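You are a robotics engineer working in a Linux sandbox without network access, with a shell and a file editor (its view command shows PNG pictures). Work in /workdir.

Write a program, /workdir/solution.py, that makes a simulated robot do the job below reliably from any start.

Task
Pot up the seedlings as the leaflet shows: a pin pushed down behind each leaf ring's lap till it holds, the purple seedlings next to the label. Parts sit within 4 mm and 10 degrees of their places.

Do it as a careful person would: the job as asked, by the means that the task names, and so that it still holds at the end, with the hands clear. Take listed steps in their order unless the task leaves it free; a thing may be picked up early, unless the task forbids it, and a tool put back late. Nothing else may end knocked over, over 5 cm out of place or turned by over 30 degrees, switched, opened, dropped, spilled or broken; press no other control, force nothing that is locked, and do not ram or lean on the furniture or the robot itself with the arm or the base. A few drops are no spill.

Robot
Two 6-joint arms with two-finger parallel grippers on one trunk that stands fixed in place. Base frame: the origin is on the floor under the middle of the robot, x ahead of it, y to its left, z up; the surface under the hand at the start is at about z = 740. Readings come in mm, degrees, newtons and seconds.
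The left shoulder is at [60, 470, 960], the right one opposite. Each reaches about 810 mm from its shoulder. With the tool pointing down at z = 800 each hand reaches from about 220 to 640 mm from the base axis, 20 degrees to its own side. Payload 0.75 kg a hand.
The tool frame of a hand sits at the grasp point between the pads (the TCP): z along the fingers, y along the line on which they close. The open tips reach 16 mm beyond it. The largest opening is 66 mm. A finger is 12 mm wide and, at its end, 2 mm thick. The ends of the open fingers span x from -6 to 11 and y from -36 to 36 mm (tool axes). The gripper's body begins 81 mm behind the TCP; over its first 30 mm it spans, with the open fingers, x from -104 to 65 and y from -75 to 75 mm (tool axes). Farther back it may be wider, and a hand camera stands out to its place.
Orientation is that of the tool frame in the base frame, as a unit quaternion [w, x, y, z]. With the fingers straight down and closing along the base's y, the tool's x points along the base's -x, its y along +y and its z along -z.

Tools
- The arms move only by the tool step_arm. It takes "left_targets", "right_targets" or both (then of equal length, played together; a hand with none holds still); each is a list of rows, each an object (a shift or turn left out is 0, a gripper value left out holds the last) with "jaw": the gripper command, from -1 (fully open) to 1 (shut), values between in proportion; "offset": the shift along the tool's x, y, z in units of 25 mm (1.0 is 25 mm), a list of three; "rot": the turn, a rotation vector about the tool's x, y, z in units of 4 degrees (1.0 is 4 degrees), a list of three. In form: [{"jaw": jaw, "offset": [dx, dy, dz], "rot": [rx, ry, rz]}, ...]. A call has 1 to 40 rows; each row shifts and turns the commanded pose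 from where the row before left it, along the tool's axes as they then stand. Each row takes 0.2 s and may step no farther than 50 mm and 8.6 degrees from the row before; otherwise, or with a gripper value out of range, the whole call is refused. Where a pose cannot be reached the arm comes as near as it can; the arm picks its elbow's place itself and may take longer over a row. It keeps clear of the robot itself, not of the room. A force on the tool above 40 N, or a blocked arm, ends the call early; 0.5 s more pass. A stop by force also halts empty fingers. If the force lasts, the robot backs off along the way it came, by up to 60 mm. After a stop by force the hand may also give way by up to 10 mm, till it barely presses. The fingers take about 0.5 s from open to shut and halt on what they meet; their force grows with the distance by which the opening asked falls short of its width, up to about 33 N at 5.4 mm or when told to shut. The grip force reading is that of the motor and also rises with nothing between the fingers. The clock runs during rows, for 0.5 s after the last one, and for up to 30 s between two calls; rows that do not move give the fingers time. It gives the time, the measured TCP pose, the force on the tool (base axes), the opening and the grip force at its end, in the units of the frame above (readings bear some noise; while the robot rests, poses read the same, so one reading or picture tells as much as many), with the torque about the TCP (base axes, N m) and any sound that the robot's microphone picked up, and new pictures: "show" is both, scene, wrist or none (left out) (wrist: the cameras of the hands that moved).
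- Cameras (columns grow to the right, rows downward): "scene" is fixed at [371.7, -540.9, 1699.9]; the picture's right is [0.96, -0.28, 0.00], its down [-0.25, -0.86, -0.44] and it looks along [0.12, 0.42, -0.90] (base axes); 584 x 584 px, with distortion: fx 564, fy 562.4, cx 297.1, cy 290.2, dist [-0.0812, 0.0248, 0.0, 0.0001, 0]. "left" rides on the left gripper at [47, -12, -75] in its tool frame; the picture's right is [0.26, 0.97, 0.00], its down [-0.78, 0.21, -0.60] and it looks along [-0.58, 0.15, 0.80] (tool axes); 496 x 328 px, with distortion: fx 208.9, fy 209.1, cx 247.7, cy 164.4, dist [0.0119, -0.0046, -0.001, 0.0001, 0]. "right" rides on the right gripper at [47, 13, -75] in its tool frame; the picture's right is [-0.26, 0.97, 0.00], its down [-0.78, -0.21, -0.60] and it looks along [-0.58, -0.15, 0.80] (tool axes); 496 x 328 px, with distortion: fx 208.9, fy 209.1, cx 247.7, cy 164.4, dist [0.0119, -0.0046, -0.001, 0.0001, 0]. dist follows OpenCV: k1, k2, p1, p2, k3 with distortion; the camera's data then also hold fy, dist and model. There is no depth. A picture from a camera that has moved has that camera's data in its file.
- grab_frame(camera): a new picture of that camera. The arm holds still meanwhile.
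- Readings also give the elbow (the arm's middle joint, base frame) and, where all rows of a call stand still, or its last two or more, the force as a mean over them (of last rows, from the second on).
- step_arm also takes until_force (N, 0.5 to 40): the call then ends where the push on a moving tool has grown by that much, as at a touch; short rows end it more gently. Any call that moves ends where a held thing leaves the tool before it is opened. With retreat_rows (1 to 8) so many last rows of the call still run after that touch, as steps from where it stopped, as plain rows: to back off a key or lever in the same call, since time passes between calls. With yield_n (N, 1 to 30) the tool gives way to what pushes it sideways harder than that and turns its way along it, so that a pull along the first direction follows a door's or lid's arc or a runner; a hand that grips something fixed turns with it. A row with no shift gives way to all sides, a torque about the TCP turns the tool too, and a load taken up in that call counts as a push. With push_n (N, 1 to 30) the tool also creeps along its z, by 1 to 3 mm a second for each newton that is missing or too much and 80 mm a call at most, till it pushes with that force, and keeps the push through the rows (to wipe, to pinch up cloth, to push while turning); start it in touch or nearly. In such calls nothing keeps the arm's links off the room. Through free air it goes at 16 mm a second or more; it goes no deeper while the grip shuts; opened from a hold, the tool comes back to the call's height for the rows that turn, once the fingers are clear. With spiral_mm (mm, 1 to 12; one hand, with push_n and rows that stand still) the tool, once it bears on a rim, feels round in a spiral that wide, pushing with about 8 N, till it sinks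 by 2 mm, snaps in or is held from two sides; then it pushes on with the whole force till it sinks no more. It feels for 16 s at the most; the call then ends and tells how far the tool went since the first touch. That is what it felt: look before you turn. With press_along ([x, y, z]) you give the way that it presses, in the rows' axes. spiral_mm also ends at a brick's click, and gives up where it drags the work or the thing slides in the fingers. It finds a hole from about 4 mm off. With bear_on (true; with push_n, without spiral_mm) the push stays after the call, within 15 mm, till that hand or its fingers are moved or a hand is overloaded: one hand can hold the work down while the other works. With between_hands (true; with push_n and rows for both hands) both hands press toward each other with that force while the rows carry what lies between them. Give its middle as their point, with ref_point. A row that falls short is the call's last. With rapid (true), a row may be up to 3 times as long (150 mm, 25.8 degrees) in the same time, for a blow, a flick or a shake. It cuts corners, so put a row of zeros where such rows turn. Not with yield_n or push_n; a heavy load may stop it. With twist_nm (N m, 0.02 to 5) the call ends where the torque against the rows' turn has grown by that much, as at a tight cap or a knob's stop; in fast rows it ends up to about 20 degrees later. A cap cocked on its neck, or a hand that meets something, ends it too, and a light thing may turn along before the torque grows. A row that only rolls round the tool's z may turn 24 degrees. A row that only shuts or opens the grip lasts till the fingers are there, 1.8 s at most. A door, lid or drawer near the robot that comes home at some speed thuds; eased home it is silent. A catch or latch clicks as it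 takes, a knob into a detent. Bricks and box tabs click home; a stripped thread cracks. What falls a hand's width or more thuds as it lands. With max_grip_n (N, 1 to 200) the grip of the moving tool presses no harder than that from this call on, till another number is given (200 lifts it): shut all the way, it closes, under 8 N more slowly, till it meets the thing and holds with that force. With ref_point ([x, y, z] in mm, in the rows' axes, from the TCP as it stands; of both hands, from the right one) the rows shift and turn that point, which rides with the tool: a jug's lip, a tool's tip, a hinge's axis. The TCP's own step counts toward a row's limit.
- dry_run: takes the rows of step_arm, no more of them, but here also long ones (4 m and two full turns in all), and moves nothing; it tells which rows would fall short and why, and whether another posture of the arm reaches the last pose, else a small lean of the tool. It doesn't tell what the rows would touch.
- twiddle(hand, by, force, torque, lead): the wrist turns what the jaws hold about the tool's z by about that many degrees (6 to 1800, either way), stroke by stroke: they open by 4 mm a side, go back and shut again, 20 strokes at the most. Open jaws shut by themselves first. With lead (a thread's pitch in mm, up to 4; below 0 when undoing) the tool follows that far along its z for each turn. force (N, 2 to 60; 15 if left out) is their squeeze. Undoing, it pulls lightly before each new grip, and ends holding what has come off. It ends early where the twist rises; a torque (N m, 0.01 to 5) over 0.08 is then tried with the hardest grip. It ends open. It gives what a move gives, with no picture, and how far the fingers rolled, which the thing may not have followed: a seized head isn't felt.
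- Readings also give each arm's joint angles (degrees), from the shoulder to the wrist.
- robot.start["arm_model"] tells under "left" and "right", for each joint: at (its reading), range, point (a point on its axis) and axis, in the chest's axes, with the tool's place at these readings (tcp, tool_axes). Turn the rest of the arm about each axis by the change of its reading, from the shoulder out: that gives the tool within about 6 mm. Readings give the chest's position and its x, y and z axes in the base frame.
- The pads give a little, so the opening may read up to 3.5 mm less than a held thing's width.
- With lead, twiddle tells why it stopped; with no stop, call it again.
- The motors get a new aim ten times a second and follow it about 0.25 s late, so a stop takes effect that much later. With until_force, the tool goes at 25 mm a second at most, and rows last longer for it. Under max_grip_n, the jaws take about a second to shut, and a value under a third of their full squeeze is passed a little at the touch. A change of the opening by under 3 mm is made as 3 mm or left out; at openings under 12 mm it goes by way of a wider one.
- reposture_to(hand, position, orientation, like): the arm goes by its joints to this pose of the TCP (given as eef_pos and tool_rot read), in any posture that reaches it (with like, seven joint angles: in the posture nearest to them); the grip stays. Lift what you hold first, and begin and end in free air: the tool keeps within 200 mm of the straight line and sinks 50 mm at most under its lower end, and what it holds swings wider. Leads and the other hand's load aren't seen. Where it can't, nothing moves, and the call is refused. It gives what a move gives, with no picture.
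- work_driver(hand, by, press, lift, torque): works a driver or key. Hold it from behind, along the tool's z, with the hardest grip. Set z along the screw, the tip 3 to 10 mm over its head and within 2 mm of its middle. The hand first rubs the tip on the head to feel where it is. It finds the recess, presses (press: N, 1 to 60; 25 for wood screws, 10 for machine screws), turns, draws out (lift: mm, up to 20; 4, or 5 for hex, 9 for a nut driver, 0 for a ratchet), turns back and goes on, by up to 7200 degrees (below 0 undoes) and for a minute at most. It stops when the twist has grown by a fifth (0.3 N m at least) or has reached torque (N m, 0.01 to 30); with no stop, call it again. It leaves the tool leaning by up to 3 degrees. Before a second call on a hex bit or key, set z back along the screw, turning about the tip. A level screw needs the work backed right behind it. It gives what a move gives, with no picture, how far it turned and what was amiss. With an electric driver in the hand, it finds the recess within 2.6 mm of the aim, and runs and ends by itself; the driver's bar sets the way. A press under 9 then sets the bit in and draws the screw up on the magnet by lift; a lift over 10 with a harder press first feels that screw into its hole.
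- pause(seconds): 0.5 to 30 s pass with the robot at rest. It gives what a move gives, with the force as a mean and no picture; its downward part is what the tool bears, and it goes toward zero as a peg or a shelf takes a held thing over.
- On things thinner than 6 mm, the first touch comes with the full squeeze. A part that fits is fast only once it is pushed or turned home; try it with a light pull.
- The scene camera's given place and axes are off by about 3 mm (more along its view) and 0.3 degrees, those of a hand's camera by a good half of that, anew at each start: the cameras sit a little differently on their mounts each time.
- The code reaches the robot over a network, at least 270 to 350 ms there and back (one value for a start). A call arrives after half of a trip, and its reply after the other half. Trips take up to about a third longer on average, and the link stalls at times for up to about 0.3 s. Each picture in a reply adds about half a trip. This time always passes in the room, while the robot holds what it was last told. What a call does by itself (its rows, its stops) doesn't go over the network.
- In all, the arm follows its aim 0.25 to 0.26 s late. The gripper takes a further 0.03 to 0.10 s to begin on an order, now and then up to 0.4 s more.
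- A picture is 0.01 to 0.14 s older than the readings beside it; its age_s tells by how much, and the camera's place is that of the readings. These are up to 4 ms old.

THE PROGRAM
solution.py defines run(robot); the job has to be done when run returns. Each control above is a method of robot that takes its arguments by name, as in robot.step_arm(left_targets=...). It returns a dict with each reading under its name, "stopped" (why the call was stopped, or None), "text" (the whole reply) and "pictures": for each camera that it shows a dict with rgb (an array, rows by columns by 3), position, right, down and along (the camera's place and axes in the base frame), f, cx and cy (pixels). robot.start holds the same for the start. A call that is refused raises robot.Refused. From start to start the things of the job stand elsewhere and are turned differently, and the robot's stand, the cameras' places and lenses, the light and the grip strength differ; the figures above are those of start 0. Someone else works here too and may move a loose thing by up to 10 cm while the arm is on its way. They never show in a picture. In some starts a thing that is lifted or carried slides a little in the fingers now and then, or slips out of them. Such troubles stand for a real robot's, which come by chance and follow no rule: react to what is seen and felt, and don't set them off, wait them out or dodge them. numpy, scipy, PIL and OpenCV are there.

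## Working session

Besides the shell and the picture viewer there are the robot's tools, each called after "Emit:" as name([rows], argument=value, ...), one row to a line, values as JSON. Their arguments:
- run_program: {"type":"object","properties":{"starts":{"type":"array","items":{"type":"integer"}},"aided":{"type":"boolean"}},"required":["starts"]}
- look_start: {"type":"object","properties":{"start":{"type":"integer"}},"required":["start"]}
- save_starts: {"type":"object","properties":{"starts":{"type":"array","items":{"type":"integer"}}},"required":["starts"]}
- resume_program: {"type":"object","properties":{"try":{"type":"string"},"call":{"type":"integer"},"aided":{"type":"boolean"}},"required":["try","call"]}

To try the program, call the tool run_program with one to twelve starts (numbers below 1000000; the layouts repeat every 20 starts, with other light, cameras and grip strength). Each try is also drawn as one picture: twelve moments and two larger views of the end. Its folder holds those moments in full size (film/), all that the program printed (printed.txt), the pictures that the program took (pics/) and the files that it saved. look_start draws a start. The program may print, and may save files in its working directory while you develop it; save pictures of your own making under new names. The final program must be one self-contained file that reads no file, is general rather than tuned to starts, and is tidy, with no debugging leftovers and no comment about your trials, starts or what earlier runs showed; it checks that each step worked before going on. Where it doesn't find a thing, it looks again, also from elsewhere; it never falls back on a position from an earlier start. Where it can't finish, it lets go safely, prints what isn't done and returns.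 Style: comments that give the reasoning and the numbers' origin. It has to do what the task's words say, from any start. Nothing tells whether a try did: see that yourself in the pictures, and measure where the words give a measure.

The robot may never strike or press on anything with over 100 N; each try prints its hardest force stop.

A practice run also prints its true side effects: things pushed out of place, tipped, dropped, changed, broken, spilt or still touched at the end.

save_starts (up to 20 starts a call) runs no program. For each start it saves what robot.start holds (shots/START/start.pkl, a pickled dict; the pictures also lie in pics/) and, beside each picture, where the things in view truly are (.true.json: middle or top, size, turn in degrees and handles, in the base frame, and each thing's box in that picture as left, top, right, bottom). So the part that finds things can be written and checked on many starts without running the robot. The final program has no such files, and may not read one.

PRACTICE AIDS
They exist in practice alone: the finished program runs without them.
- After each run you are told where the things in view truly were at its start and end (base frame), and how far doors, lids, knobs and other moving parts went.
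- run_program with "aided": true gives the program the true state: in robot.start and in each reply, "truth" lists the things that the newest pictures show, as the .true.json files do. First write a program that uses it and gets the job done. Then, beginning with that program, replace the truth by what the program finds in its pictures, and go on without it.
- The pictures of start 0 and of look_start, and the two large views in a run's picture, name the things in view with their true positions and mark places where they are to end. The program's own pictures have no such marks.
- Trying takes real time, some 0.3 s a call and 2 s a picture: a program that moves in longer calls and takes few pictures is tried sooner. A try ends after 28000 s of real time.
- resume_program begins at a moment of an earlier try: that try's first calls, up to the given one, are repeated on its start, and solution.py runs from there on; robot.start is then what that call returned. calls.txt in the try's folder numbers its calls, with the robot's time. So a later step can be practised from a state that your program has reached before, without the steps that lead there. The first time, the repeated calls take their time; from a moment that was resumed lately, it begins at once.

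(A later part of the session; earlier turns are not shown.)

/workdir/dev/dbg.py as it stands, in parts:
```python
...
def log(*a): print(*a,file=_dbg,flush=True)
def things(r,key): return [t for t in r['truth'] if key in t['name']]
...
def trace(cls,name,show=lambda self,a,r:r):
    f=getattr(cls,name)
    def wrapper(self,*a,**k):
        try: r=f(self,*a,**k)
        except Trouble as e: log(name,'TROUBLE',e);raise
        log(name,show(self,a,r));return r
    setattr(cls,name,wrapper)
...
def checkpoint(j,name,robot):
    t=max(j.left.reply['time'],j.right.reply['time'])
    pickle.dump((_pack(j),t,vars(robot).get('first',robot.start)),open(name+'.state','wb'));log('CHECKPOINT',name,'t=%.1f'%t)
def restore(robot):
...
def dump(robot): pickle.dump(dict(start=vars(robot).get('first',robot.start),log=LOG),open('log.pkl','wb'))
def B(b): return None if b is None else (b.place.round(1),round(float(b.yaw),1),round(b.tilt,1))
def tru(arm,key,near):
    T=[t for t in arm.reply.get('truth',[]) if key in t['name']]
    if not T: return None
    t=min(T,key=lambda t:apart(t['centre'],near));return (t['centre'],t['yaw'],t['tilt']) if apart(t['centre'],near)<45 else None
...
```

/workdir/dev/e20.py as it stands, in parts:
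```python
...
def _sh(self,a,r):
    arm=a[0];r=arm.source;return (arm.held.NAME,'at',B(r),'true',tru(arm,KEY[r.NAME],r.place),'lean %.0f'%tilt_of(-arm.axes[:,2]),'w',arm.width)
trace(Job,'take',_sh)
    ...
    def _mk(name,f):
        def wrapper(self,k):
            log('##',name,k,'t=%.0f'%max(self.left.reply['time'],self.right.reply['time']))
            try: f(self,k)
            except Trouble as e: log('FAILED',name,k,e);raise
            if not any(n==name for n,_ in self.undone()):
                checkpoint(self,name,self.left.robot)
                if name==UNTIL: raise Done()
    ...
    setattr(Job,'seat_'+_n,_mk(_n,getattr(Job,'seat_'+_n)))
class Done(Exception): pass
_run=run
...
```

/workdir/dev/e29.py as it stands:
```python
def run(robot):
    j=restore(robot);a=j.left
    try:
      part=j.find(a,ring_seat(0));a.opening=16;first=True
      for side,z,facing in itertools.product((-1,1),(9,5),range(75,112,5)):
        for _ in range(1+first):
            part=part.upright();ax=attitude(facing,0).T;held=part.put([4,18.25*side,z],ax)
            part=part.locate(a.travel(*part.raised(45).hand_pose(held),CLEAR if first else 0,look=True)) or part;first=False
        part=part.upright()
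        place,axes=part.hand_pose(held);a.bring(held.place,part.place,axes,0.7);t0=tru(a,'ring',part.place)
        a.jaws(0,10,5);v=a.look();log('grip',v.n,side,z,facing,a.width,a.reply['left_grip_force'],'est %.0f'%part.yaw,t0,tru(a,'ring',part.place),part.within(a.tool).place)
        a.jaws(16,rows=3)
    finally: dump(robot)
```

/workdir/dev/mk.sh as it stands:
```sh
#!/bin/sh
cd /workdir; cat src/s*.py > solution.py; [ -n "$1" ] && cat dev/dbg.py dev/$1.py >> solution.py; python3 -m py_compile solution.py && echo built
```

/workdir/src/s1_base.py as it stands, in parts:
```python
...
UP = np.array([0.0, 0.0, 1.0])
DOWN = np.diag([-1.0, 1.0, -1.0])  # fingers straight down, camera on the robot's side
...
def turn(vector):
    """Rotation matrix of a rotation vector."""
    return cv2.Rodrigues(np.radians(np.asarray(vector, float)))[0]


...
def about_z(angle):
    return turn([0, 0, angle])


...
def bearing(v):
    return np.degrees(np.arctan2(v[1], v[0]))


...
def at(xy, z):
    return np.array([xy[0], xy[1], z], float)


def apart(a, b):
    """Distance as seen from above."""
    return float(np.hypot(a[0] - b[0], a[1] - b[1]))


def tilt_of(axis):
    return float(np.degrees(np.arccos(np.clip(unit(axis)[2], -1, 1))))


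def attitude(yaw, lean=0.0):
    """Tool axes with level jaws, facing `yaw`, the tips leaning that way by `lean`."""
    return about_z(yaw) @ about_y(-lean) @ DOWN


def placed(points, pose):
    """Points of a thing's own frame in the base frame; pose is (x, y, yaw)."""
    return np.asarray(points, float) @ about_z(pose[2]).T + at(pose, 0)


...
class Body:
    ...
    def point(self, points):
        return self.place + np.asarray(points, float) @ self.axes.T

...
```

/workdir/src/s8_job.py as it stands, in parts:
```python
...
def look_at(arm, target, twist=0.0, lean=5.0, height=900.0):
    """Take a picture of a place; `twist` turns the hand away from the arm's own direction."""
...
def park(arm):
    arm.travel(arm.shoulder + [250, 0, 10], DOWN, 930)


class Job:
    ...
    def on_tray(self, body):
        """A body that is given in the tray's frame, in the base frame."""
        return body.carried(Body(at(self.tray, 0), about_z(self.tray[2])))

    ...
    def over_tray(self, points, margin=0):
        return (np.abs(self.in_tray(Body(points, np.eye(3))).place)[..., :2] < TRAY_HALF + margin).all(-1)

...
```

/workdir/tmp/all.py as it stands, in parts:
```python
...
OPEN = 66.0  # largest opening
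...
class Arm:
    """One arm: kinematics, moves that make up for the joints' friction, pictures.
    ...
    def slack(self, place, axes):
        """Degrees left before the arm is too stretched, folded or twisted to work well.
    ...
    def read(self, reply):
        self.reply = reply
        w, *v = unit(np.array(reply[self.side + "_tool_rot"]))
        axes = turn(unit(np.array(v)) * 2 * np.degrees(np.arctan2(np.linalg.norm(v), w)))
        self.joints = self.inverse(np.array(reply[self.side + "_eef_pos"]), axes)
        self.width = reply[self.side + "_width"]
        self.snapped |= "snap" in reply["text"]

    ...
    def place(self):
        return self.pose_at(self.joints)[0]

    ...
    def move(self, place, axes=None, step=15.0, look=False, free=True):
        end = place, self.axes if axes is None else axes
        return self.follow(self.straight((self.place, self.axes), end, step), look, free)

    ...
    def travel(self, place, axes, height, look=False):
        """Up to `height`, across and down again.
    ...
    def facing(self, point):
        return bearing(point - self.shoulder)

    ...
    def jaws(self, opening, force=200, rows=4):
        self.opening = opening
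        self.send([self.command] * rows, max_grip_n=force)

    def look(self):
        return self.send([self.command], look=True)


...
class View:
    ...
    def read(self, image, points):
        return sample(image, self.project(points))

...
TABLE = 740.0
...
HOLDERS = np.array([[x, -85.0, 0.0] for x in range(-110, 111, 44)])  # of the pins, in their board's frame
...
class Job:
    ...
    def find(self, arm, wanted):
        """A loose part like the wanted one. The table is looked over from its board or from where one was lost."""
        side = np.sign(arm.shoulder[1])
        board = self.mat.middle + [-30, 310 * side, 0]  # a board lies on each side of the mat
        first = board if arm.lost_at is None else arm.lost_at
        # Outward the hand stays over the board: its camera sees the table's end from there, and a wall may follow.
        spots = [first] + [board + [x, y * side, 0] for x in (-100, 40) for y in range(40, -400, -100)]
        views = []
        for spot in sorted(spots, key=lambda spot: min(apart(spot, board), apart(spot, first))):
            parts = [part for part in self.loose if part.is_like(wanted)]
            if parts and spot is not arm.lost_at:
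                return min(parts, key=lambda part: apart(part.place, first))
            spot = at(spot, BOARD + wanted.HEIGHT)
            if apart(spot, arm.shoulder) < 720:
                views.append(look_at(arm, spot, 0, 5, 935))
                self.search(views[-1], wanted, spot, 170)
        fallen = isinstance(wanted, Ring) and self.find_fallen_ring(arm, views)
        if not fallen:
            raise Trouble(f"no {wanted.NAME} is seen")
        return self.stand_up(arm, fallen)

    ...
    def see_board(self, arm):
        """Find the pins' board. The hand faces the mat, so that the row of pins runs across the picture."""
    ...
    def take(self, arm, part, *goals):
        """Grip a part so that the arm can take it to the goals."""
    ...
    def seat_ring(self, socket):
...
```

```bash
cd /workdir && cat src/s3*.py src/s8*.py
```

```text
# ---------------------------------------------------------------------------
# Pictures, and fitting known outlines to them
# ---------------------------------------------------------------------------
# Outline of the finger on the tool's +y side when fully open, in the tool frame: a point
# on its back, the two corners of its end and a point on its inner edge.
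FINGER = np.array([[12.1, 44.25, -5.0], [8.9, 33.1, 14.5], [-0.65, 32.5, 13.1], [-10.6, 35.3, -15.0]])
# Its root, generously, for masking it out of pictures.
FINGER_ROOT = np.array([[17.0, 80.0, -40.0], [-22.0, 34.0, -55.0], [17.0, 33.0, -45.0], [-22.0, 90.0, -55.0]])


def camera_axes(picture):
    u, _, vt = np.linalg.svd(np.c_[picture["right"], picture["down"], picture["along"]])
    return u @ vt


def sample(image, pixels):
    return ndimage.map_coordinates(image, [pixels[..., 1], pixels[..., 0]], order=1, mode="nearest")


class View:
    """A hand camera's picture, with the pose of the hand that took it."""

    def __init__(self, arm):
        picture = arm.reply["pictures"][arm.side]
        self.arm, self.joints, self.width = arm, arm.joints, arm.width
        self.rgb = cv2.GaussianBlur(np.asarray(picture["rgb"], np.float32), (0, 0), 0.6)
        self.focal = np.array([picture["f"], picture["fy"]])
        self.centre = np.array([picture["cx"], picture["cy"]])
        self.distortion = np.array(picture["dist"], float)
        self.correct()
        # Measures in per cent of the brightness, so that exposure does not matter. Colour is
        # divided by the neighbourhood's brightness: a pixel's own would shift the edges.
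        red, green, blue = np.moveaxis(self.rgb, 2, 0)
        grey = self.rgb.mean(2)
        self.around = around = (cv2.GaussianBlur(grey, (0, 0), 6) + 25) / 100
        self.light = grey / around
        self.greenness = cv2.GaussianBlur(green - red, (0, 0), 0.7) / around
        self.warmth = cv2.GaussianBlur(red - blue, (0, 0), 0.5) / around
        self.whole = np.zeros(self.light.shape, np.float32)
        self.whole[3:-3, 3:-3] = 1
        self.free = self.whole.copy()
        for sign in (-1, 1):
            finger = (np.r_[FINGER, FINGER_ROOT] - [0, (OPEN - self.width) / 2, 0]) * [1, sign, 1]
            self.hide(self.tool.point(finger), 4)
        self.fingers = self.free == 0

    def correct(self):
        """Place the camera by what is now known of the arm."""
        self.tool = Body(*self.arm.pose_at(self.joints))
        self.eye, self.axes = self.tool.point(self.arm.mount), self.tool.axes @ self.arm.mount_axes

    def project(self, points):
        local = (np.asarray(points, float) - self.eye) @ self.axes
        flat = np.clip(local[..., :2] / np.maximum(local[..., 2:], 1.0), -20, 20)
        x, y = flat[..., 0], flat[..., 1]
        r = np.minimum(x * x + y * y, 3.0)  # the lens model holds inside the picture only
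        k1, k2, p1, p2, k3 = self.distortion
        gain = 1 + r * (k1 + r * (k2 + r * k3))
        return np.stack([x * gain + 2 * p1 * x * y + p2 * (r + 2 * x * x),
                         y * gain + p1 * (r + 2 * y * y) + 2 * p2 * x * y], -1) * self.focal + self.centre

    def read(self, image, points):
        return sample(image, self.project(points))

    def ray(self, pixels):
        pixels = np.asarray(pixels, float)
        matrix = np.array([[self.focal[0], 0, self.centre[0]], [0, self.focal[1], self.centre[1]], [0, 0, 1]])
        flat = cv2.undistortPoints(pixels.reshape(-1, 1, 2), matrix, self.distortion)[:, 0]
        return unit(np.c_[flat, np.ones(len(flat))] @ self.axes.T).reshape(pixels.shape[:-1] + (3,))

    def on_level(self, pixels, z):
        ray = self.ray(pixels)
        return self.eye + ray * (z - self.eye[2]) / np.minimum(ray[..., 2:], -1e-3)

    def silhouette(self, points, margin=0):
        """Mask of the convex body that the points span."""
        mask = np.zeros(self.light.shape, np.uint8)
        hull = cv2.convexHull(np.round(self.project(points)).astype(np.int32))
        cv2.fillConvexPoly(mask, hull, 1)
        if margin:
            cv2.polylines(mask, [hull], True, 1, 2 * margin)
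        return mask > 0

    def hide(self, points, margin=2):
        """Leave a body that is in the way out of all that is measured from now on."""
        self.free[self.silhouette(points, margin)] = 0

    def grey(self, image):
        """What a colour measure reads on grey in this light: the fingers are grey."""
        return float(np.median(image[self.fingers]))

    def orange(self):
        """An image in which a pin stands out from rings and tray by 50 or more, and a leaf's pale edge by 15."""
        return self.warmth - 2 * self.greenness

    def leaf(self):
        """1 where the picture has the warm green of leaves: wood has no more green than the mean of its red and
        blue, and the mat's green is bluish."""
        red, green, blue = np.moveaxis(self.balanced(), 2, 0)
        return ((green > 1.2 * (red + blue) / 2) & (red > blue)).astype(np.float32)

    def wood(self):
        return ((self.warmth > self.grey(self.warmth) + 10) & (self.greenness < self.grey(self.greenness) - 3)).astype(np.float32)

    def tint(self, colour):
        """High where the picture has the colour of green leaves, purple leaves or the yellow label."""
        red, green, blue = np.moveaxis(self.balanced(), 2, 0)
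        return {"green": np.minimum(green - red, red - blue), "purple": np.minimum(red, blue) - green,
                "yellow": np.minimum(red, green) - blue}[colour] / self.around

    def balanced(self):
        """The picture without the camera's colour cast."""
        cast = np.array([np.median(self.rgb[..., c][self.fingers] / self.rgb[self.fingers].mean(1).clip(1))
                         for c in range(3)])
        return self.rgb / cast

    def sees(self, points):
        return self.read(self.free, points) > 0.99

    def plan(self, image, centre, z, half, cell):
        """An image as seen from straight above on the level z; rows run along x."""
        steps = np.arange(-half, half + cell / 2, cell)
        x, y = np.meshgrid(centre[0] + steps, centre[1] + steps, indexing="ij")
        grid = np.stack([x, y, np.full_like(x, z)], -1)
        pixels = self.project(grid).astype(np.float32)
        seen = cv2.remap(self.free, pixels, None, cv2.INTER_NEAREST, borderValue=0) > 0
        return cv2.remap(image, pixels, None, cv2.INTER_LINEAR), seen, grid


class Curve:
    """Points along an edge or line of a model, and what it looks like in a picture.

    kind "line": brighter than both sides; "rise" / "fall": the image rises / falls
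    toward the right of the way that the points run in the picture. `least` is the contrast
    that counts, and `free` marks where nothing hides it, if not the view's own mask.
    """

    def __init__(self, points, image, kind, least, free=None):
        self.points, self.image, self.kind, self.least, self.free = points, image, kind, least, free

    def seen(self, view):
        return view.read(view.free if self.free is None else self.free, self.points) > 0.99

    def response(self, pixels, normals):
        def across(offset):
            return sample(self.image, pixels + offset * normals)
        if self.kind == "line":
            return across(0) - (across(-1.6) + across(1.6)) / 2
        step = across(0.9) - across(-0.9)
        return step if self.kind == "rise" else -step

    def normals(self, view):
        pixels = view.project(self.points)
        return pixels, unit(np.gradient(pixels, axis=0))[:, ::-1] * [-1, 1]

    def search(self, view, reach):
        """For each point: the best match across the curve, the normal, seen?, matched?"""
        pixels, normals = self.normals(view)
        offsets = np.arange(-reach, reach + 0.01, 0.25)
        profile = self.response(pixels[:, None] + normals[:, None] * offsets[:, None], normals[:, None])
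        best = profile.argmax(1)
        inner = np.clip(best, 1, len(offsets) - 2)
        a, b, c = (profile[np.arange(len(best)), inner + d] for d in (-1, 0, 1))
        found = pixels + normals * (offsets[inner] + 0.125 * np.clip((a - c) / (a - 2 * b + c - 1e-6), -2, 2))[:, None]
        seen = self.seen(view)
        matched = seen & (b > self.least) & (best == inner)
        return found, normals, seen, matched


class Fit:
    """Parameters of a model that make its curves lie on the picture's edges.

    `model(values)` gives the curves. Each round looks for them a little less far around
    the present guess and solves by robust least squares; `spread` says how far each
    value may be expected to lie from its first guess. `share` is the part of the
    visible points that ended on an edge, `scatter` each value's standard error.
    """

    def __init__(self, view, model, guess, spread, reaches, start=None):
        guess, spread = np.array(guess, float), np.array(spread, float)
        values = guess if start is None else start
        self.tool = view.tool

        def project(v):
            points = np.concatenate([curve.points for curve in model(v)])
            return view.project(points)

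        for reach in reaches:
            curves = model(values)
            found, normals, seen, matched = (np.concatenate(part) for part in zip(
                *(curve.search(view, reach) for curve in curves)))
            here = project(values)
            slopes = np.array([((project(values + d) - here) * normals).sum(1) / 0.02
                               for d in np.eye(len(values)) * 0.02]).T
            miss, change = ((found - here) * normals).sum(1), np.zeros(len(values))
            # Neighbouring points err alike, so each counts as if good to 0.7 px only.
            scale = max(0.35, reach / 4)
            for _ in range(6):
                weights = matched / (1 + ((miss - slopes @ change) / scale) ** 2) / (2 * scale) ** 2
                normal = slopes.T @ (slopes * weights[:, None]) + np.diag(spread ** -2.0)
                change = np.linalg.solve(normal, slopes.T @ (weights * miss) + (guess - values) / spread ** 2)
            values = values + change
        self.values, self.curves = values, model(values)
        self.scatter = np.sqrt(np.diag(np.linalg.inv(normal)))
        self.miss = miss - slopes @ change
        self.hit, self.seen = matched & (np.abs(self.miss) < 0.8), seen
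        self.share = self.hit.sum() / max(seen.sum(), 1)

    def share_of(self, first, last=None):
        """Hit and seen points of some of the curves."""
        ends = np.cumsum([0] + [len(curve.points) for curve in self.curves])
        part = slice(ends[first], ends[first + 1 if last is None else last])
        return self.hit[part].sum() / max(self.seen[part].sum(), 1), int(self.seen[part].sum())


def shifted(curves, pivot, lift, tilt_x, tilt_y):
    """Curves of a model that is raised and tilted about a point."""
    axes = turn([tilt_x, tilt_y, 0])
    for curve in curves:
        curve.points = (curve.points - pivot) @ axes.T + pivot + lift * UP
    return curves


def peaks(score, count, gap):
    """Indices of the highest places of a map, at least `gap` cells apart."""
    score = np.nan_to_num(score, nan=-1e9)
    top = (score == ndimage.maximum_filter(score, gap)) & (score > -1e9)
    return sorted(zip(*np.nonzero(top)), key=lambda index: -score[index])[:count]


def local_mean(image, seen, kernel, least):
    """Mean of the seen cells under a kernel; NaN where under `least` of them are seen."""
    kernel, seen = kernel.astype(np.float32) / kernel.sum(), seen.astype(np.float32)
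    total, part = (cv2.filter2D(a, -1, kernel, borderType=cv2.BORDER_CONSTANT) for a in (image * seen, seen))
    return np.where(part > least, total / np.maximum(part, 1e-6), np.nan)


def strength(view, curves, most=2):
    """How well curves lie on their edges as they stand, for choosing among first guesses."""
    return sum(np.clip(c.response(*c.normals(view)) / c.least, 0, most) @ c.seen(view) for c in curves)


def calibrate_mount(arm, views):
    """Find where the camera really sits from the outline of the open fingers.

    It is off by a few millimetres, more than a pin allows. The fingers may be darker or
    brighter than the ground, but only they keep their colour from view to view.
    """
    view = views[0]
    change = np.hypot(np.std([v.warmth for v in views], 0), np.std([v.greenness for v in views], 0))

    def model(offset):
        return [Curve(view.tool.point(line(a, b, count) * [1, sign, 1] - offset), change,
                      "rise" if sign > 0 else "fall", 2.5, view.whole)
                for sign in (-1, 1) for a, b, count in zip(FINGER, FINGER[1:], (24, 8, 24))]

    guesses = itertools.product(np.arange(-5, 5.1), np.arange(-5, 5.1), np.arange(-7.5, 7.6, 2.5))
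    guess = max(guesses, key=lambda offset: strength(view, model(np.array(offset))))
    fit = Fit(view, model, guess, [3, 3, 3], (3, 2.5, 2))
    if fit.share < 0.7:
        raise Trouble(f"the {arm.side} camera does not show the fingers clearly")
    arm.mount = arm.mount + fit.values
    for view in views:
        view.correct()


# ---------------------------------------------------------------------------
# The job
# ---------------------------------------------------------------------------
CLEAR = 870.0  # from this height of the TCP the empty fingers clear leaves, label and card
MOST_TWIST = 7.0  # the task's 10 degrees, less what a fit may err
WORK_YAW = -180.0  # the tray's label side toward the right arm, its front toward the left


def view_pose(arm, target, facing, lean, height):
    """A hand pose whose camera sees the target above the fingers, where nothing hides it."""
    axes = attitude(facing, lean)
    eye_height = height + (axes @ arm.mount)[2]
    eye = at(target - heading(facing) * (eye_height - target[2]) * np.tan(np.radians(lean + 16)), eye_height)
    return arm.within_reach(eye - axes @ arm.mount, axes), axes


def look_at(arm, target, twist=0.0, lean=5.0, height=900.0):
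    """Take a picture of a place; `twist` turns the hand away from the arm's own direction."""
    target = np.asarray(target, float)
    clear = max(CLEAR, arm.held.CARRY if arm.held else 0)
    view = arm.travel(*view_pose(arm, target, arm.facing(target) + twist, lean, height), clear, look=True)
    if arm.held:
        arm.held.carried(view.tool).hide(view)
    return view


def holds(arm, places, lean):
    """The ways to hold a part with that lean, in the hand's frame, that leave the arm room at all its places."""
    part = places[0]
    for facing in places[-1].FACINGS:
        axes = attitude(facing, lean).T
        held = part.put(part.IN_HAND - axes @ part.PIVOT, axes)
        if all(arm.slack(*place.raised(up).hand_pose(held)) > 0 for place in places for up in (0, 50)):
            yield held


def plan_grip(arm, *places):
    """The most upright of those holds, or None."""
    return next((held for lean in range(0, places[0].MOST_LEAN + 1, 2) for held in holds(arm, places, lean)), None)


def ring_seat(socket):
    """Where a ring belongs in the tray's frame: its lap faces the front."""
    return Ring(SOCKETS[socket] + (SEAT + Ring.HEIGHT) * UP, np.eye(3))


def seedling_seat(socket):
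    return Seedling(SOCKETS[socket] + (SEAT + Seedling.HEIGHT) * UP, np.eye(3), "purple" if socket < 3 else "green", True)


@contextlib.contextmanager
def squeezing(arm, width):
    """Hold a ring from outside for a while, with about 1.5 N. Squashed twice as far, the leaf would stay bent."""
    arm.jaws(width - 3.2, 4, 7)
    try:
        yield
    finally:
        arm.jaws(width + 0.5, 4, 3)  # freed all at once, it would jump aside


def park(arm):
    arm.travel(arm.shoulder + [250, 0, 10], DOWN, 930)


class Job:
    def __init__(self, robot):
        self.left, self.right = Arm(robot, "left"), Arm(robot, "right")
        self.tray = self.goal = self.mat = None  # the tray's pose, where it is best worked on, and the mat
        self.seated = {}  # what sits in the tray, by kind and socket, in the tray's frame
        self.loose = []  # parts that were seen elsewhere
        self.board = BOARD  # height of the rings' and pins' board as the left arm reads it
        self.board_pose, self.holder = None, 0  # that board, and the holder whose pin is next
        self.failures = collections.Counter()  # of each step
        self.inspected = False

    # -- getting one's bearings --

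    def find_tray(self, arm, yaw=None):
        """Look for the tray from high up, from one place after another."""
        middle = np.array([470.0, 40.0, PLATE]) if self.tray is None else at(self.tray, PLATE)
        for dx, dy, twist in (0, 0, 0), (0, 0, 40), (-70, 70, -40), (-70, -70, 0), (60, 70, 20), (60, -70, -20):
            view = look_at(arm, middle + [dx, dy, 0], twist, 12, 970)
            fit = search_tray(view, yaw)
            if fit:
                return view, fit
        raise Trouble("the tray is not seen")

    def get_bearings(self, arm):
        """Calibrate an arm and its camera on the tray. Returns the pictures taken."""
        side = np.sign(arm.shoulder[1])
        for _ in range(3):
            view, fit = self.find_tray(arm)
            tray = fit.values[:3]
            # Each joint's offset shows only if the views differ in that joint.
            views = [view] + [look_at(arm, at(tray, PLATE), side * twist, lean, height) for twist, lean, height in (
                (-55, 15, 900), (-20, 30, 880), (0, 0, 870), (35, 15, 870), (75, 25, 900), (60, 0, 930))]
            boards = [look_at(arm, at(tray + [-40, side * reach, 0], PLATE), twist, 0, 960)
                      for reach, twist in ((200, 0), (330, 0))]
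            calibrate_mount(arm, views + boards)
            for _ in range(2):  # the second round starts from better guesses
                sightings = []
                for view in views:
                    view.correct()
                    fit = fit_tray(view, tray, rough=True) or search_tray(view)
                    if fit:
                        fit.values[2] = tray[2] + wrap(fit.values[2] - tray[2])
                        sightings.append((view, fit))
                        tray, misses = calibrate(arm, sightings)
            if len(sightings) >= 5 and np.sort(misses)[-2] < 6:
                self.tray = tray
                for view in views + boards:
                    view.correct()
                return views + boards
        raise Trouble(f"the {arm.side} camera's pictures of the tray do not agree")

    def track_tray(self, view, *also):
        """Update the tray's pose from a picture, where parts may be in the way. Returns how far it has moved, or None."""
        view, parts = copy.copy(view), [*map(self.on_tray, (*self.seated.values(), *also)), *self.loose]
        for hides_rims in True, False:  # the rings hide the collars, but their rims serve as well
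            unhidden, view.free = view.free, view.free.copy()
            for part in parts:
                if isinstance(part, Ring) != hides_rims:
                    part.hide(view)
        rims = [Curve(ring.point(Ring.RIM), view.light, "line", 5, unhidden)
                for ring in self.seated.values() if isinstance(ring, Ring)]
        fit = fit_tray(view, self.tray, marks=rims) or search_tray(view, self.tray[2])
        if not fit:
            return None
        before, self.tray = self.tray, fit.values[:3]
        return float(np.linalg.norm(corners(self.tray) - corners(before), axis=1).max())

    def on_tray(self, body):
        """A body that is given in the tray's frame, in the base frame."""
        return body.carried(Body(at(self.tray, 0), about_z(self.tray[2])))

    def in_tray(self, body):
        return body.within(Body(at(self.tray, 0), about_z(self.tray[2])))

    def over_tray(self, points, margin=0):
        return (np.abs(self.in_tray(Body(points, np.eye(3))).place)[..., :2] < TRAY_HALF + margin).all(-1)

    def see_tray(self, arm):
        """Go and look at the whole tray. Returns how far it has moved."""
        moved = self.track_tray(look_at(arm, at(self.tray, PLATE), 0, 10, 930))
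        if moved is None:
            self.tray, moved = self.find_tray(arm, self.tray[2])[1].values[:3], np.inf
        return moved

    # -- step 1: the tray --

    def work_place(self):
        """Where on the mat the left hand reaches all collars, and the right one the slot, most upright."""
        middles, outline = self.mat.places(90), corners((0, 0, WORK_YAW))
        edge = np.concatenate([np.linspace(a, b, 8) for a, b in zip(outline, np.roll(outline, 1, 0))])
        # Beside its near corner on the right, a seedling must have room to be passed from hand to hand.
        passing = placed([90, TRAY_HALF[1] + 24, 0], (0, 0, WORK_YAW))
        middles = middles[(self.mat.room(middles[:, None] + edge).min(1) > 10) & (self.mat.room(middles + passing) > 36)]
        if not len(middles):
            raise Trouble("there is no room for the tray on the mat")
        sockets = middles[:, None] + placed(SOCKETS, (0, 0, WORK_YAW))
        left = self.left.lean_for(sockets, self.left.facing(middles.mean(0))).max(1)
        right = self.right.lean_for(middles + placed(SLOT, (0, 0, WORK_YAW)), WORK_YAW + 270)
        # Pins want an upright hand more than the label does.
        effort = np.maximum(left, (right - 12) / 2) + 0.01 * middles[:, 0]
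        return np.r_[middles[effort.argmin(), :2], WORK_YAW]

    def handles(self):
        """The places between two empty collars, and the hand's facings there, in the tray's frame."""
        return [((SOCKETS[a] + SOCKETS[b]) / 2, bearing(SOCKETS[a] - SOCKETS[b]) + side)
                for a, b in ((1, 4), (4, 5), (1, 2), (3, 4), (0, 1), (2, 5)) for side in (90, -90)
                if ("ring", a) not in self.seated and ("ring", b) not in self.seated]

    def tray_within(self, leeway):
        """Whether the tray is near enough to its work place, or can't be dragged any more."""
        return self.goal is not None and (not self.handles() or max(
            apart(self.goal, self.tray) / 16, abs(wrap(self.goal[2] - self.tray[2])) / 7) < leeway)

    def pull_tray(self):
        """Draw a tray that is too far off toward the mat's middle, the shut fingers hooked into its nearest collar."""
        arm, way = self.left, unit(at(self.mat.middle, 0) - at(self.tray, 0))
        empty = [place for socket, place in enumerate(placed(SOCKETS, self.tray)) if ("ring", socket) not in self.seated]
        collar = at(min(empty, key=lambda place: apart(place, arm.shoulder)), SEAT + 4)
        lean = arm.lean_for(collar, arm.facing(collar))
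        if lean > 45:  # the gripper's body would come down on the tray
            raise Trouble("the tray is out of reach")
        axes = attitude(arm.facing(collar), lean)
        arm.travel(collar + 40 * UP - axes @ TIP, axes, CLEAR)
        try:
            arm.jaws(0)
            for shift in 0 * way, 80 * way, 70 * way, 70 * way + 40 * UP:  # it leaves the collar's wall before it rises
                arm.move(collar + shift - axes @ TIP, axes, 8, free=False)
        finally:
            arm.opening = OPEN

    def drag_tray(self, goals):
        """Slide the tray through some poses, a finger hooked into each of two neighbouring collars.

        A single round collar would twist in the fingers.
        """
        arm = self.left

        def hand_path(between, facing, lean, rows_each):
            poses = [self.tray]
            for goal in goals:
                change = np.r_[(goal - poses[-1])[:2], wrap(goal[2] - poses[-1][2])]
                rows = rows_each * max(np.linalg.norm(change[:2]) / 10, abs(change[2]) / 3)
                poses += list(poses[-1] + np.outer(eased(rows), change))
            turned = [attitude(pose[2] + facing, lean) for pose in poses]
            return [(at(placed(between, pose), PLATE + 3) - axes @ TIP, axes) for pose, axes in zip(poses, turned)]

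        plan = next(((*handle, lean) for lean in range(0, 40, 4) for handle in self.handles()
                     if all(arm.slack(*pose) > 1 for pose in hand_path(*handle, lean, 0.1))), None)
        if plan is None:
            self.pull_tray()
            return
        place, axes = hand_path(*plan, 0)[0]
        moved = self.track_tray(arm.travel(place + 55 * UP, axes, CLEAR, look=True))
        if moved is None or moved > 15:
            return
        path = hand_path(*plan, 1)
        arm.move(*path[0], step=8)
        try:
            arm.jaws(0, 20, 8)
            if abs(arm.width - 31) < 4:  # the collars' bores are 30 mm apart
                arm.follow([arm.joints_for(*pose) for pose in path[1:]], free=False)
                self.tray = goals[-1]
        finally:
            arm.jaws(OPEN)

    def seat_tray(self, _):
        """Bring the tray within reach. It is turned where the mat has most room."""
        if self.mat:
            self.see_tray(self.left)
        else:
            views = self.get_bearings(self.right)
            park(self.right)
            self.mat = Mat(self.get_bearings(self.left) + views, self.tray)
        goal = self.goal = self.work_place()
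        roomy = self.mat.places(min(self.mat.room_map.max() - 3, np.hypot(*TRAY_HALF) + 18))
        middle = roomy[np.linalg.norm(roomy[:, :2] - goal[:2], axis=1).argmin(), :2]
        for _ in range(8):
            if self.tray_within(1):
                return
            twist = abs(wrap(goal[2] - self.tray[2]))
            self.drag_tray([goal] if twist < 15 else [np.r_[middle, self.tray[2]], np.r_[middle, goal[2]]])
            self.see_tray(self.left)
        raise Trouble("the tray does not follow the hand")
```

```bash
cd /workdir && cat dev/t.sh dev/off.py dev/sub.py dev/at.sh dev/seg.sh; ls runs | tail -30; cat runs/084_start102/printed.txt
```

```text
#!/bin/sh
cd /workdir; rm -f tmp/a.png; (echo "exec(open('dev/off.py').read())"; cat) > tmp/t.py; python3 tmp/t.py 2>&1 | tail -${1:-60}
"""offline helpers: load the source parts and saved views"""
import glob,pickle,json,sys,numpy as np,cv2
open('/workdir/tmp/all.py','w').write(''.join(open(f).read() for f in sorted(glob.glob('/workdir/src/s*.py'))))
exec(compile(open('/workdir/tmp/all.py').read(),'/workdir/tmp/all.py','exec'))
class FakeRobot:
    def __init__(s,start): s.start=pickle.load(open(f'/workdir/shots/{start%20}/start.pkl','rb')) if isinstance(start,int) else start
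def truth(start):
    out={}
    for c in('scene','left','right'):
        for t in json.load(open(f'/workdir/shots/{start%20}/pics/000_{c}.true.json'))['things']: out[(t['name'],tuple(t['centre']))]=t
    return list(out.values())
def pic(fn):
    c=json.load(open(fn+'.json'));c['rgb']=cv2.imread(fn+'.png')[...,::-1].copy();c['position']=np.array(c['position']);return c
def load(arm,fn,width=66): return View(arm,{'pictures':{arm.side:pic(fn)},arm.side+'_width':width})
def draw(view,fit=None,pts=(),sc=2,crop=None,gain=1,text=None,mask=False):
    im=np.clip(view.rgb[...,::-1]*gain,0,255).astype(np.uint8)
    if mask: im[view.free<.5,0]=160
    im=cv2.resize(im,None,fx=sc,fy=sc,interpolation=cv2.INTER_CUBIC)
    def dot(u,col):
        if np.abs(u).max()<3000: cv2.circle(im,(int(round(((u[0]+.5)*sc-.5)*16)),int(round(((u[1]+.5)*sc-.5)*16))),17,col,-1,cv2.LINE_AA,4)
    for f in (fit if isinstance(fit,list) else [fit] if fit else []):
        for u,h,s in zip(view.project(np.concatenate([c.points for c in f.curves])),f.hit,f.seen):
            if s: dot(u,(255,255,0) if h else (0,0,255))
    for P in pts:
        for u in view.project(np.atleast_2d(P)): dot(u,(255,0,255))
    if crop: im=im[int(crop[1]*sc):int(crop[3]*sc),int(crop[0]*sc):int(crop[2]*sc)].copy()
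    if text is not None: cv2.putText(im,str(text),(3,14),0,.5,(0,255,255))
    return im
def sheet(ims,cols,fn='/workdir/tmp/a.png'):
    h=max(i.shape[0] for i in ims);w=max(i.shape[1] for i in ims)
    ims=[cv2.copyMakeBorder(i,0,h-i.shape[0],0,w-i.shape[1],0) for i in ims]
    while len(ims)%cols: ims.append(np.zeros_like(ims[0]))
    cv2.imwrite(fn,np.vstack([np.hstack(ims[i:i+cols]) for i in range(0,len(ims),cols)]))
np.set_printoptions(precision=2,suppress=True,linewidth=170)
def view_of(arm,reply): arm.read(reply);return View(arm)
def views_of(run,side,tag=None):
    d=pickle.load(open(f'/workdir/runs/{run}/log.pkl','rb'));arm=Arm(FakeRobot(d['start']),side)
    L=[l for l in d['log'] if l['side']==side];V=[view_of(arm,l['reply']) for l in L]
    for v,l in zip(V,L): v.log=l
    calibrate_mount(arm,V)
    return arm,[v for v in V if tag in(None,v.log['tag'])]

def calibrated(st,side):
    t=[t for t in truth(st) if 'tray' in t['name']][0];pose=np.array([*t['centre'][:2],t['yaw']])
    arm,V=views_of(f'010_start{st}',side);S=[(v,fit_tray(v,pose,True)) for v in V if v.log['tag']=='tray']
    p,_=calibrate(arm,[s for s in S if s[1]][:7]);arm.error[6:8]+=pose[:2]-p[:2];[v.correct() for v in V];return arm,V

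class Run:
    """views of a run with the calibration they had then"""
    def __init__(s,name):
        d=pickle.load(open(glob.glob(f'/workdir/runs/{name}*/log.pkl')[0],'rb'));s.log=d['log'];s.start=d['start'];s.robot=FakeRobot(d['start'])
    def __getitem__(s,n):
        l=s.log[n];arm=Arm(s.robot,l['side']);arm.error=l['error'];arm.mount=l['mount'];v=view_of(arm,l['reply']);v.log=l;v.n=n;return v
    def tagged(s,tag): return [s[n] for n,l in enumerate(s.log) if tag in l['tag']]
def tr(v,key): return [t for t in v.log['reply'].get('truth',[]) if key in t['name']]
def bundle(views,model,shared,spread,poses,reaches=(5,3,2,2)):
    """shared shape values + 6 free values per view; model(view_index, pose, shared)"""
    x=np.array(shared,float);P=np.array(poses,float);ns=len(x);spread=np.array(spread,float);x0=x.copy();k=P.shape[1]
    for reach in reaches:
        rows=[];b=[]
        for i,v in enumerate(views):
            pr=lambda y:v.project(np.concatenate([c.points for c in model(i,y[ns:],y[:ns])]));y=np.r_[x,P[i]]
            f,nn,seen,m=(np.concatenate(p) for p in zip(*(c.search(v,reach) for c in model(i,P[i],x))))
            h=pr(y);J=np.array([((pr(y+d)-h)*nn).sum(1)/.02 for d in np.eye(len(y))*.02]).T[m]
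            A=np.zeros((len(J),ns+k*len(views)));A[:,:ns]=J[:,:ns];A[:,ns+k*i:ns+k*i+k]=J[:,ns:];rows.append(A);b.append(((f-h)*nn).sum(1)[m])
        A=np.vstack(rows);b=np.concatenate(b);ch=np.zeros(A.shape[1]);sc=max(.35,reach/4);pri=np.r_[spread,np.full(P.size,30.)]
        for _ in range(8):
            w=1/(1+((b-A@ch)/sc)**2)/(2*sc)**2;N=A.T@(A*w[:,None])+np.diag(pri**-2.);ch=np.linalg.solve(N,A.T@(w*b)+np.r_[(x0-x)/spread**2,np.zeros(P.size)])
        x=x+ch[:ns];P=P+ch[ns:].reshape(P.shape)
    return x,P,np.sqrt(np.diag(np.linalg.inv(N)))[:ns],np.median(np.abs(b-A@ch))
def multi(views,model,guess,spread,reaches=(6,4,2.5,2,2)):
    x=np.array(guess,float);spread=np.array(spread,float)
    for reach in reaches:
        A=[];b=[]
        for v in views:
            pr=lambda y:v.project(np.concatenate([c.points for c in model(v,y)]))
            f,nn,seen,m=(np.concatenate(p) for p in zip(*(c.search(v,reach) for c in model(v,x))))
            h=pr(x);A.append(np.array([((pr(x+d)-h)*nn).sum(1)/.02 for d in np.eye(len(x))*.02]).T[m]);b.append(((f-h)*nn).sum(1)[m])
        A=np.vstack(A);b=np.concatenate(b);ch=np.zeros(len(x));sc=max(.4,reach/4)
        for _ in range(8):
            w=1/(1+((b-A@ch)/sc)**2)/(2*sc)**2;N=A.T@(A*w[:,None])+np.diag(spread**-2.);ch=np.linalg.solve(N,A.T@(w*b)+(guess-x)/spread**2)
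        x=x+ch
    return x,np.sqrt(np.diag(np.linalg.inv(N))),np.median(np.abs(b-A@ch)),len(b)
def sub(fn,*pairs):
    import glob
    fn=glob.glob('/workdir/src/'+fn+'*.py')[0] if '/' not in fn else fn
    s=open(fn).read()
    for a,b in pairs:
        assert a in s,(fn,a)
        s=s.replace(a,b)
    open(fn,'w').write(s)
#!/bin/sh
# dev/at.sh run name -> call number of the checkpoint
cd /workdir; for r in $1; do t=$(grep "CHECKPOINT $2" runs/$r/dbg.txt | tail -1 | sed 's/.*t=//'); echo $r $(grep " $t s" runs/$r/calls.txt); done
#!/bin/sh
# dev/seg.sh run from-regex nlines [width] [exclude]
cd /workdir; grep -Ev "${5:-^  view}" runs/$1/dbg.txt | sed 's/array//g;s/np.float64//g;s/np\.//g' | awk "/$2/{f=1} f" | cut -c1-${4:-150} | head -$3
073_start90
074_start90
075_start90
076_start84
077_start84
078_start84
079_start84
079_start85
079_start87
079_start90
079_start94
079_start95
079_start96
079_start97
079_start98
079_start99
080_start90
081_start90
082_start90
083_start94
084_start100
084_start101
084_start102
084_start103
084_start104
084_start105
084_start106
084_start107
084_start108
084_start109
ring 3: the ring is no longer in the hand
ring 6: no ring is seen
ring 6: no ring is seen
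ring 6: no ring is seen
ring 6: no ring is seen
ring 6: no ring is seen
ring 6: no ring is seen
Giving up: no ring is seen
Not done: ring 6, pin 1, pin 2, pin 3, pin 4, pin 5, pin 6, seedling 1, seedling 2, seedling 3, seedling 4, seedling 5, seedling 6, label 1, last look 1
```

```bash
cd /workdir && cat > dev/e31.py <<'E'
exec(open('/workdir/dev/e20.py').read().split("class Done")[0].replace("checkpoint(self,name,self.left.robot)","pass"))
class Done(Exception): pass
def AX(r): return r and (r.point(r.MIDDLE).round(1),'axis',round(float(bearing(r.axes[:,2]))),'tilt %.1f'%r.tilt,'lap',(-r.axes[:,1]).round(2))
def lying(arm): return [t for t in things(arm.reply,'ring') if t['tilt']>20]
trace(Job,'find_fallen_ring',lambda s,a,r:(AX(r),lying(a[0])))
trace(Job,'stand_up',lambda s,a,r:(B(r),tru(a[0],'ring',r.place)))
_jw=Arm.jaws
def _jaws(self,o,*a,**k):
    _jw(self,o,*a,**k);log('  jaws',round(o,1),'->',self.width,self.reply[self.side+'_grip_force'],'at',self.place.round(0),'lean %.0f'%tilt_of(-self.axes[:,2]))
    if 30<o<55: self.look();log('   rings',[(t['centre'],t['yaw'],t['tilt']) for t in things(self.reply,'ring') if apart(t['centre'],self.place)<50])
Arm.jaws=_jaws
def topple(j,rng):
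    arm=j.left;ring=j.on_tray(j.seated.pop(('ring',5)))
    j.take(arm,ring,ring)
    for _ in range(1000):
        p=np.array([rng.uniform(230,560),rng.uniform(60,420),0])
        if not j.over_tray(p,35) and 300<apart(p,arm.shoulder)<560 and min(apart(p,h) for h in placed(HOLDERS,j.board_pose))>55: break
    p[2]=TABLE+55
    axes=about_z(arm.facing(p)+rng.uniform(-100,100))@turn([rng.choice([-1,1])*42,0,0])@DOWN
    if arm.slack(p,axes)<0: axes=attitude(arm.facing(p),-52)
    p[2]+=25
    arm.travel(p,axes,900);arm.held=None;arm.jaws(16);arm.move(arm.place+60*UP);arm.opening=OPEN
    look_at(arm,at(p,TABLE),0,5,935);log('TOPPLED at',p,[t for t in things(arm.reply,'ring') if not j.over_tray(np.array(t['centre']))])
    arm.lost_at=None;j.loose=[]
def run(robot):
    j=restore(robot);j.goal=j.tray.copy();rng=np.random.default_rng(SEED)
    try:
        j.board_pose=j.see_board(j.left)
        for n in range(N):
            log('#### round',n);topple(j,rng)
            for k in range(4):
                try: j.seat_ring(5);break
                except Trouble as e: j.failures['ring',5]+=1
            else: break
            j.failures.clear()
        park(j.left)
    except Trouble as e: log('TROUBLE',e)
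    finally: dump(robot)
SEED,N=1,3
E
python3 - <<'E'
s=open('/workdir/dev/e31.py').read()
head=open('/workdir/dev/e20.py').read().split("class Done")[0].replace("checkpoint(self,name,self.left.robot)","pass")
s=head+s.split('\n',1)[1]
open('/workdir/dev/e31.py','w').write(s)
E
dev/mk.sh e31; dev/at.sh "079_start94 079_start90 079_start95 079_start96 079_start97 079_start98 079_start99 079_start84 079_start85 079_start87" ring
```

```text
built
079_start94 158 463.4 s step_arm
079_start90 180 529.8 s step_arm
079_start95 149 409.7 s step_arm
079_start96 141 410.5 s step_arm
079_start97 162 462.4 s step_arm
079_start98 133 405.4 s step_arm
079_start99 151 465.0 s step_arm
079_start84 156 436.4 s step_arm
079_start85 163 445.1 s step_arm
079_start87 153 438.9 s step_arm
```

Emit:
resume_program(try="079_start94", call=158, aided=true)

```text
start 94: the program ran to its end; ended at 1138 s after 181 calls; force stops 0; side effects: pot ring on the floor; picture: runs/085_start94/film.png
truly, at the start (base frame, mm): black potting tray middle [512.0, 27.0, 757.0], turned -100.0 degrees; rolled leaf ring middle [399.0, 456.0, 765.0], turned -88.0 degrees; green plug seedling middle [378.0, -175.0, 789.0], turned 160.0 degrees; rolled leaf ring middle [382.0, 382.0, 765.0], turned -143.0 degrees; green plug seedling middle [510.0, -245.0, 789.0], turned -90.0 degrees; rolled leaf ring middle [481.0, 435.0, 765.0], turned -43.0 degrees; green plug seedling middle [395.0, -325.0, 789.0], turned -90.0 degrees; rolled leaf ring middle [462.0, 361.0, 765.0], turned -98.0 degrees; purple plug seedling middle [510.0, -177.0, 789.0], turned -150.0 degrees; rolled leaf ring middle [561.0, 420.0, 765.0], turned -123.0 degrees; purple plug seedling middle [394.0, -263.0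, 789.0], turned 152.0 degrees; rolled leaf ring middle [543.0, 341.0, 765.0], turned -68.0 degrees; purple plug seedling middle [510.0, -325.0, 789.0], turned -90.0 degrees; yellow row label middle [601.0, -225.0, 789.0], turned -90.0 degrees; palm rib pin middle [367.0, 304.0, 768.0], turned 167.0 degrees; parts board middle [480.0, -245.0, 754.0], turned -90.0 degrees
truly, at the end (base frame, mm): black potting tray middle [432.0, 108.0, 757.0], turned -180.0 degrees; rolled leaf ring middle [432.0, 156.0, 771.0], turned -180.0 degrees; green plug seedling middle [378.0, -175.0, 789.0], turned 160.0 degrees; green plug seedling middle [510.0, -245.0, 789.0], turned -90.0 degrees; rolled leaf ring middle [431.0, 86.0, 771.0], turned -179.0 degrees; green plug seedling middle [395.0, -325.0, 789.0], turned -90.0 degrees; rolled leaf ring middle [362.0, 86.0, 771.0], turned -179.0 degrees; purple plug seedling middle [510.0, -177.0, 789.0], turned -150.0 degrees; rolled leaf ring middle [502.0, 85.0, 771.0], turned -180.0 degrees; purple plug seedling middle [394.0, -263.0, 789.0], turned 152.0 degrees; rolled leaf ring middle [361.0, 155.0, 771.0], turned -179.0 degrees; purple plug seedling middle [510.0, -325.0, 789.0], turned -90.0 degrees; yellow row label middle [601.0, -225.0, 789.0], turned -90.0 degrees; parts board middle [500.0, 361.0, 786.0], turned -103.0 degrees; parts board middle [480.0, -245.0, 754.0], turned -90.0 degrees; seed cloth middle [676.0, -451.0, 764.0], its own corners [[577.0, -431.0, 754.0], [651.0, -459.0, 741.0], [769.0, -468.0, 741.0], [669.0, -410.0, 778.0]], 14% lying open
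```

```bash
cd /workdir && dev/seg.sh 085_start94 'round' 90 260 '^  view|bear|trim|track_tray'
```

```text
#### round 0
  jaws 0.0 -> 1.8 10.0 at [521. 152. 799.] lean 0
take ('ring', 'at', (([501.2, 152.4, 788.7]), -179.1, 0.0), 'true', ([503.0, 155.0, 772.0], -178.0, 1), 'lean 0', 'w', 1.8)
  jaws 16 -> 15.7 0.0 at [399. 403. 819.] lean 52
TOPPLED at [398.9  402.17 820.  ] [{'name': 'rolled leaf ring', 'centre': [393.0, 453.0, 765.0], 'size': [38.0, 43.0, 34.0], 'yaw': 85.0, 'tilt': 90, 'foot_top_z': [737.0, 794.0]}]
## ring 5 t=503
find_fallen_ring (None, [{'name': 'rolled leaf ring', 'centre': [393.0, 453.0, 765.0], 'size': [38.0, 43.0, 34.0], 'yaw': 85.0, 'tilt': 90, 'foot_top_z': [737.0, 794.0]}])
find TROUBLE no ring is seen
FAILED ring 5 no ring is seen
## ring 5 t=568
find_fallen_ring ((([392. , 449.9, 767.2]), 'axis', 173, 'tilt 88.6', 'lap', ([ 0.07,  0.69, -0.72])), [{'name': 'rolled leaf ring', 'centre': [393.0, 453.0, 765.0], 'size': [38.0, 43.0, 34.0], 'yaw': 85.0, 'tilt': 90, 'foot_top_z': [737.0, 794.0]}])
see_board [492.9  363.95 -13.63]
  jaws 42.3 -> 43.8 0.0 at [392. 449. 778.] lean 15
   rings [([393.0, 452.0, 765.0], 83.0, 90)]
  jaws 46.0 -> 46.5 0.0 at [416. 435. 779.] lean 45
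   rings [([385.0, 451.0, 765.0], 88.0, 90)]
  jaws 54.0 -> 53.5 0.1 at [416. 435. 780.] lean 45
   rings [([385.0, 452.0, 765.0], 94.0, 90)]
stand_up TROUBLE the fallen ring has not come to stand
find TROUBLE the fallen ring has not come to stand
FAILED ring 5 the fallen ring has not come to stand
## ring 5 t=712
find_fallen_ring ((([385.3, 454.3, 764.7]), 'axis', 20, 'tilt 88.5', 'lap', ([-0.24,  0.74, -0.63])), [{'name': 'rolled leaf ring', 'centre': [385.0, 457.0, 765.0], 'size': [38.0, 43.0, 34.0], 'yaw': 111.0, 'tilt': 90, 'foot_top_z': [737.0, 794.0]}])
see_board [492.69 363.43 -13.67]
 STOP left stopped in row 5 (left hand): the held thing left the tool; the commanded pose is now the  [386.69 454.38 774.69] 35.3 1.7
  jaws 35.2 -> 35.3 0.3 at [387. 455. 775.] lean 24
   rings [([386.0, 457.0, 765.0], 110.0, 90)]
  jaws 38.9 -> 39.2 0.1 at [416. 435. 780.] lean 45
   rings [([418.0, 434.0, 765.0], -51.0, 0)]
  jaws 54.0 -> 54.2 0.2 at [415. 435. 780.] lean 45
   rings [([418.0, 434.0, 765.0], -51.0, 0)]
stand_up ((([418.4, 435.5, 783.2]), -51.2, 0.8), ([418.0, 434.0, 765.0], -51.0, 0))
find ('ring', None, (([418.4, 435.5, 783.2]), -51.2, 0.8), 0)
  jaws 0.0 -> 1.4 20.6 at [407. 450. 791.] lean 0
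take ('ring', 'at', (([419.4, 435.5, 782.2]), -51.6, 0.0), 'true', ([417.0, 435.0, 765.0], -51.0, 0), 'lean 0', 'w', 1.4)
carry (([  3.1, -17.3,   8.3]), ([0.3, 0.6, 0.1]), 'sh 1.00', 'w', 1.4)
carry (([  3.2, -17.3,   8. ]), ([-0.2, -0.3,  0.1]), 'sh 1.00', 'w', 1.4)
ease [ 0.4 -1.  -6.6]
  jaws 16.0 -> 15.7 0.0 at [520. 152. 797.] lean 1
check ('ring', 5, (([-70.4, -44.1, 787.7]), -0.6, 1.3), 'true', ([502.0, 155.0, 771.0], -180.0, 0), 'tray', [([432.0, 108.0, 757.0], -180.0)])
#### round 1
  jaws 0.0 -> 1.8 10.8 at [521. 152. 798.] lean 0
take ('ring', 'at', (([502.4, 151.9, 787.9]), 179.3, 0.0), 'true', ([503.0, 156.0, 772.0], -178.0, 2), 'lean 0', 'w', 1.8)
 SOUND  [[1.0, 0.0, 0.0], [0.0, 1.0, 0.0], [0.0, 0.0, 1.0]] heard: thud, thud, thud
  jaws 16 -> 15.7 0.1 at [276. 205. 819.] lean 52
TOPPLED at [274.23 205.12 820.  ] [{'name': 'rolled leaf ring', 'centre': [269.0, 595.0, 17.0], 'size': [38.0, 43.0, 34.0], 'yaw': -99.0, 'tilt': 180, 'foot_top_z': [0.0, 34.0]}]
## ring 5 t=928
find_fallen_ring (None, [{'name': 'rolled leaf ring', 'centre': [269.0, 595.0, 17.0], 'size': [38.0, 43.0, 34.0], 'yaw': -99.0, 'tilt': 180, 'foot_top_z': [0.0, 34.0]}])
find TROUBLE no ring is seen
FAILED ring 5 no ring is seen
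## ring 5 t=968
find_fallen_ring (None, [{'name': 'rolled leaf ring', 'centre': [269.0, 595.0, 17.0], 'size': [38.0, 43.0, 34.0], 'yaw': -99.0, 'tilt': 180, 'foot_top_z': [0.0, 34.0]}])
find TROUBLE no ring is seen
FAILED ring 5 no ring is seen
## ring 5 t=1023
find_fallen_ring (None, [{'name': 'rolled leaf ring', 'centre': [269.0, 595.0, 17.0], 'size': [38.0, 43.0, 34.0], 'yaw': -99.0, 'tilt': 180, 'foot_top_z': [0.0, 34.0]}])
find TROUBLE no ring is seen
FAILED ring 5 no ring is seen
## ring 5 t=1077
find_fallen_ring (None, [{'name': 'rolled leaf ring', 'centre': [269.0, 595.0, 17.0], 'size': [38.0, 43.0, 34.0], 'yaw': -99.0, 'tilt': 180, 'foot_top_z': [0.0, 34.0]}])
find TROUBLE no ring is seen
FAILED ring 5 no ring is seen
```

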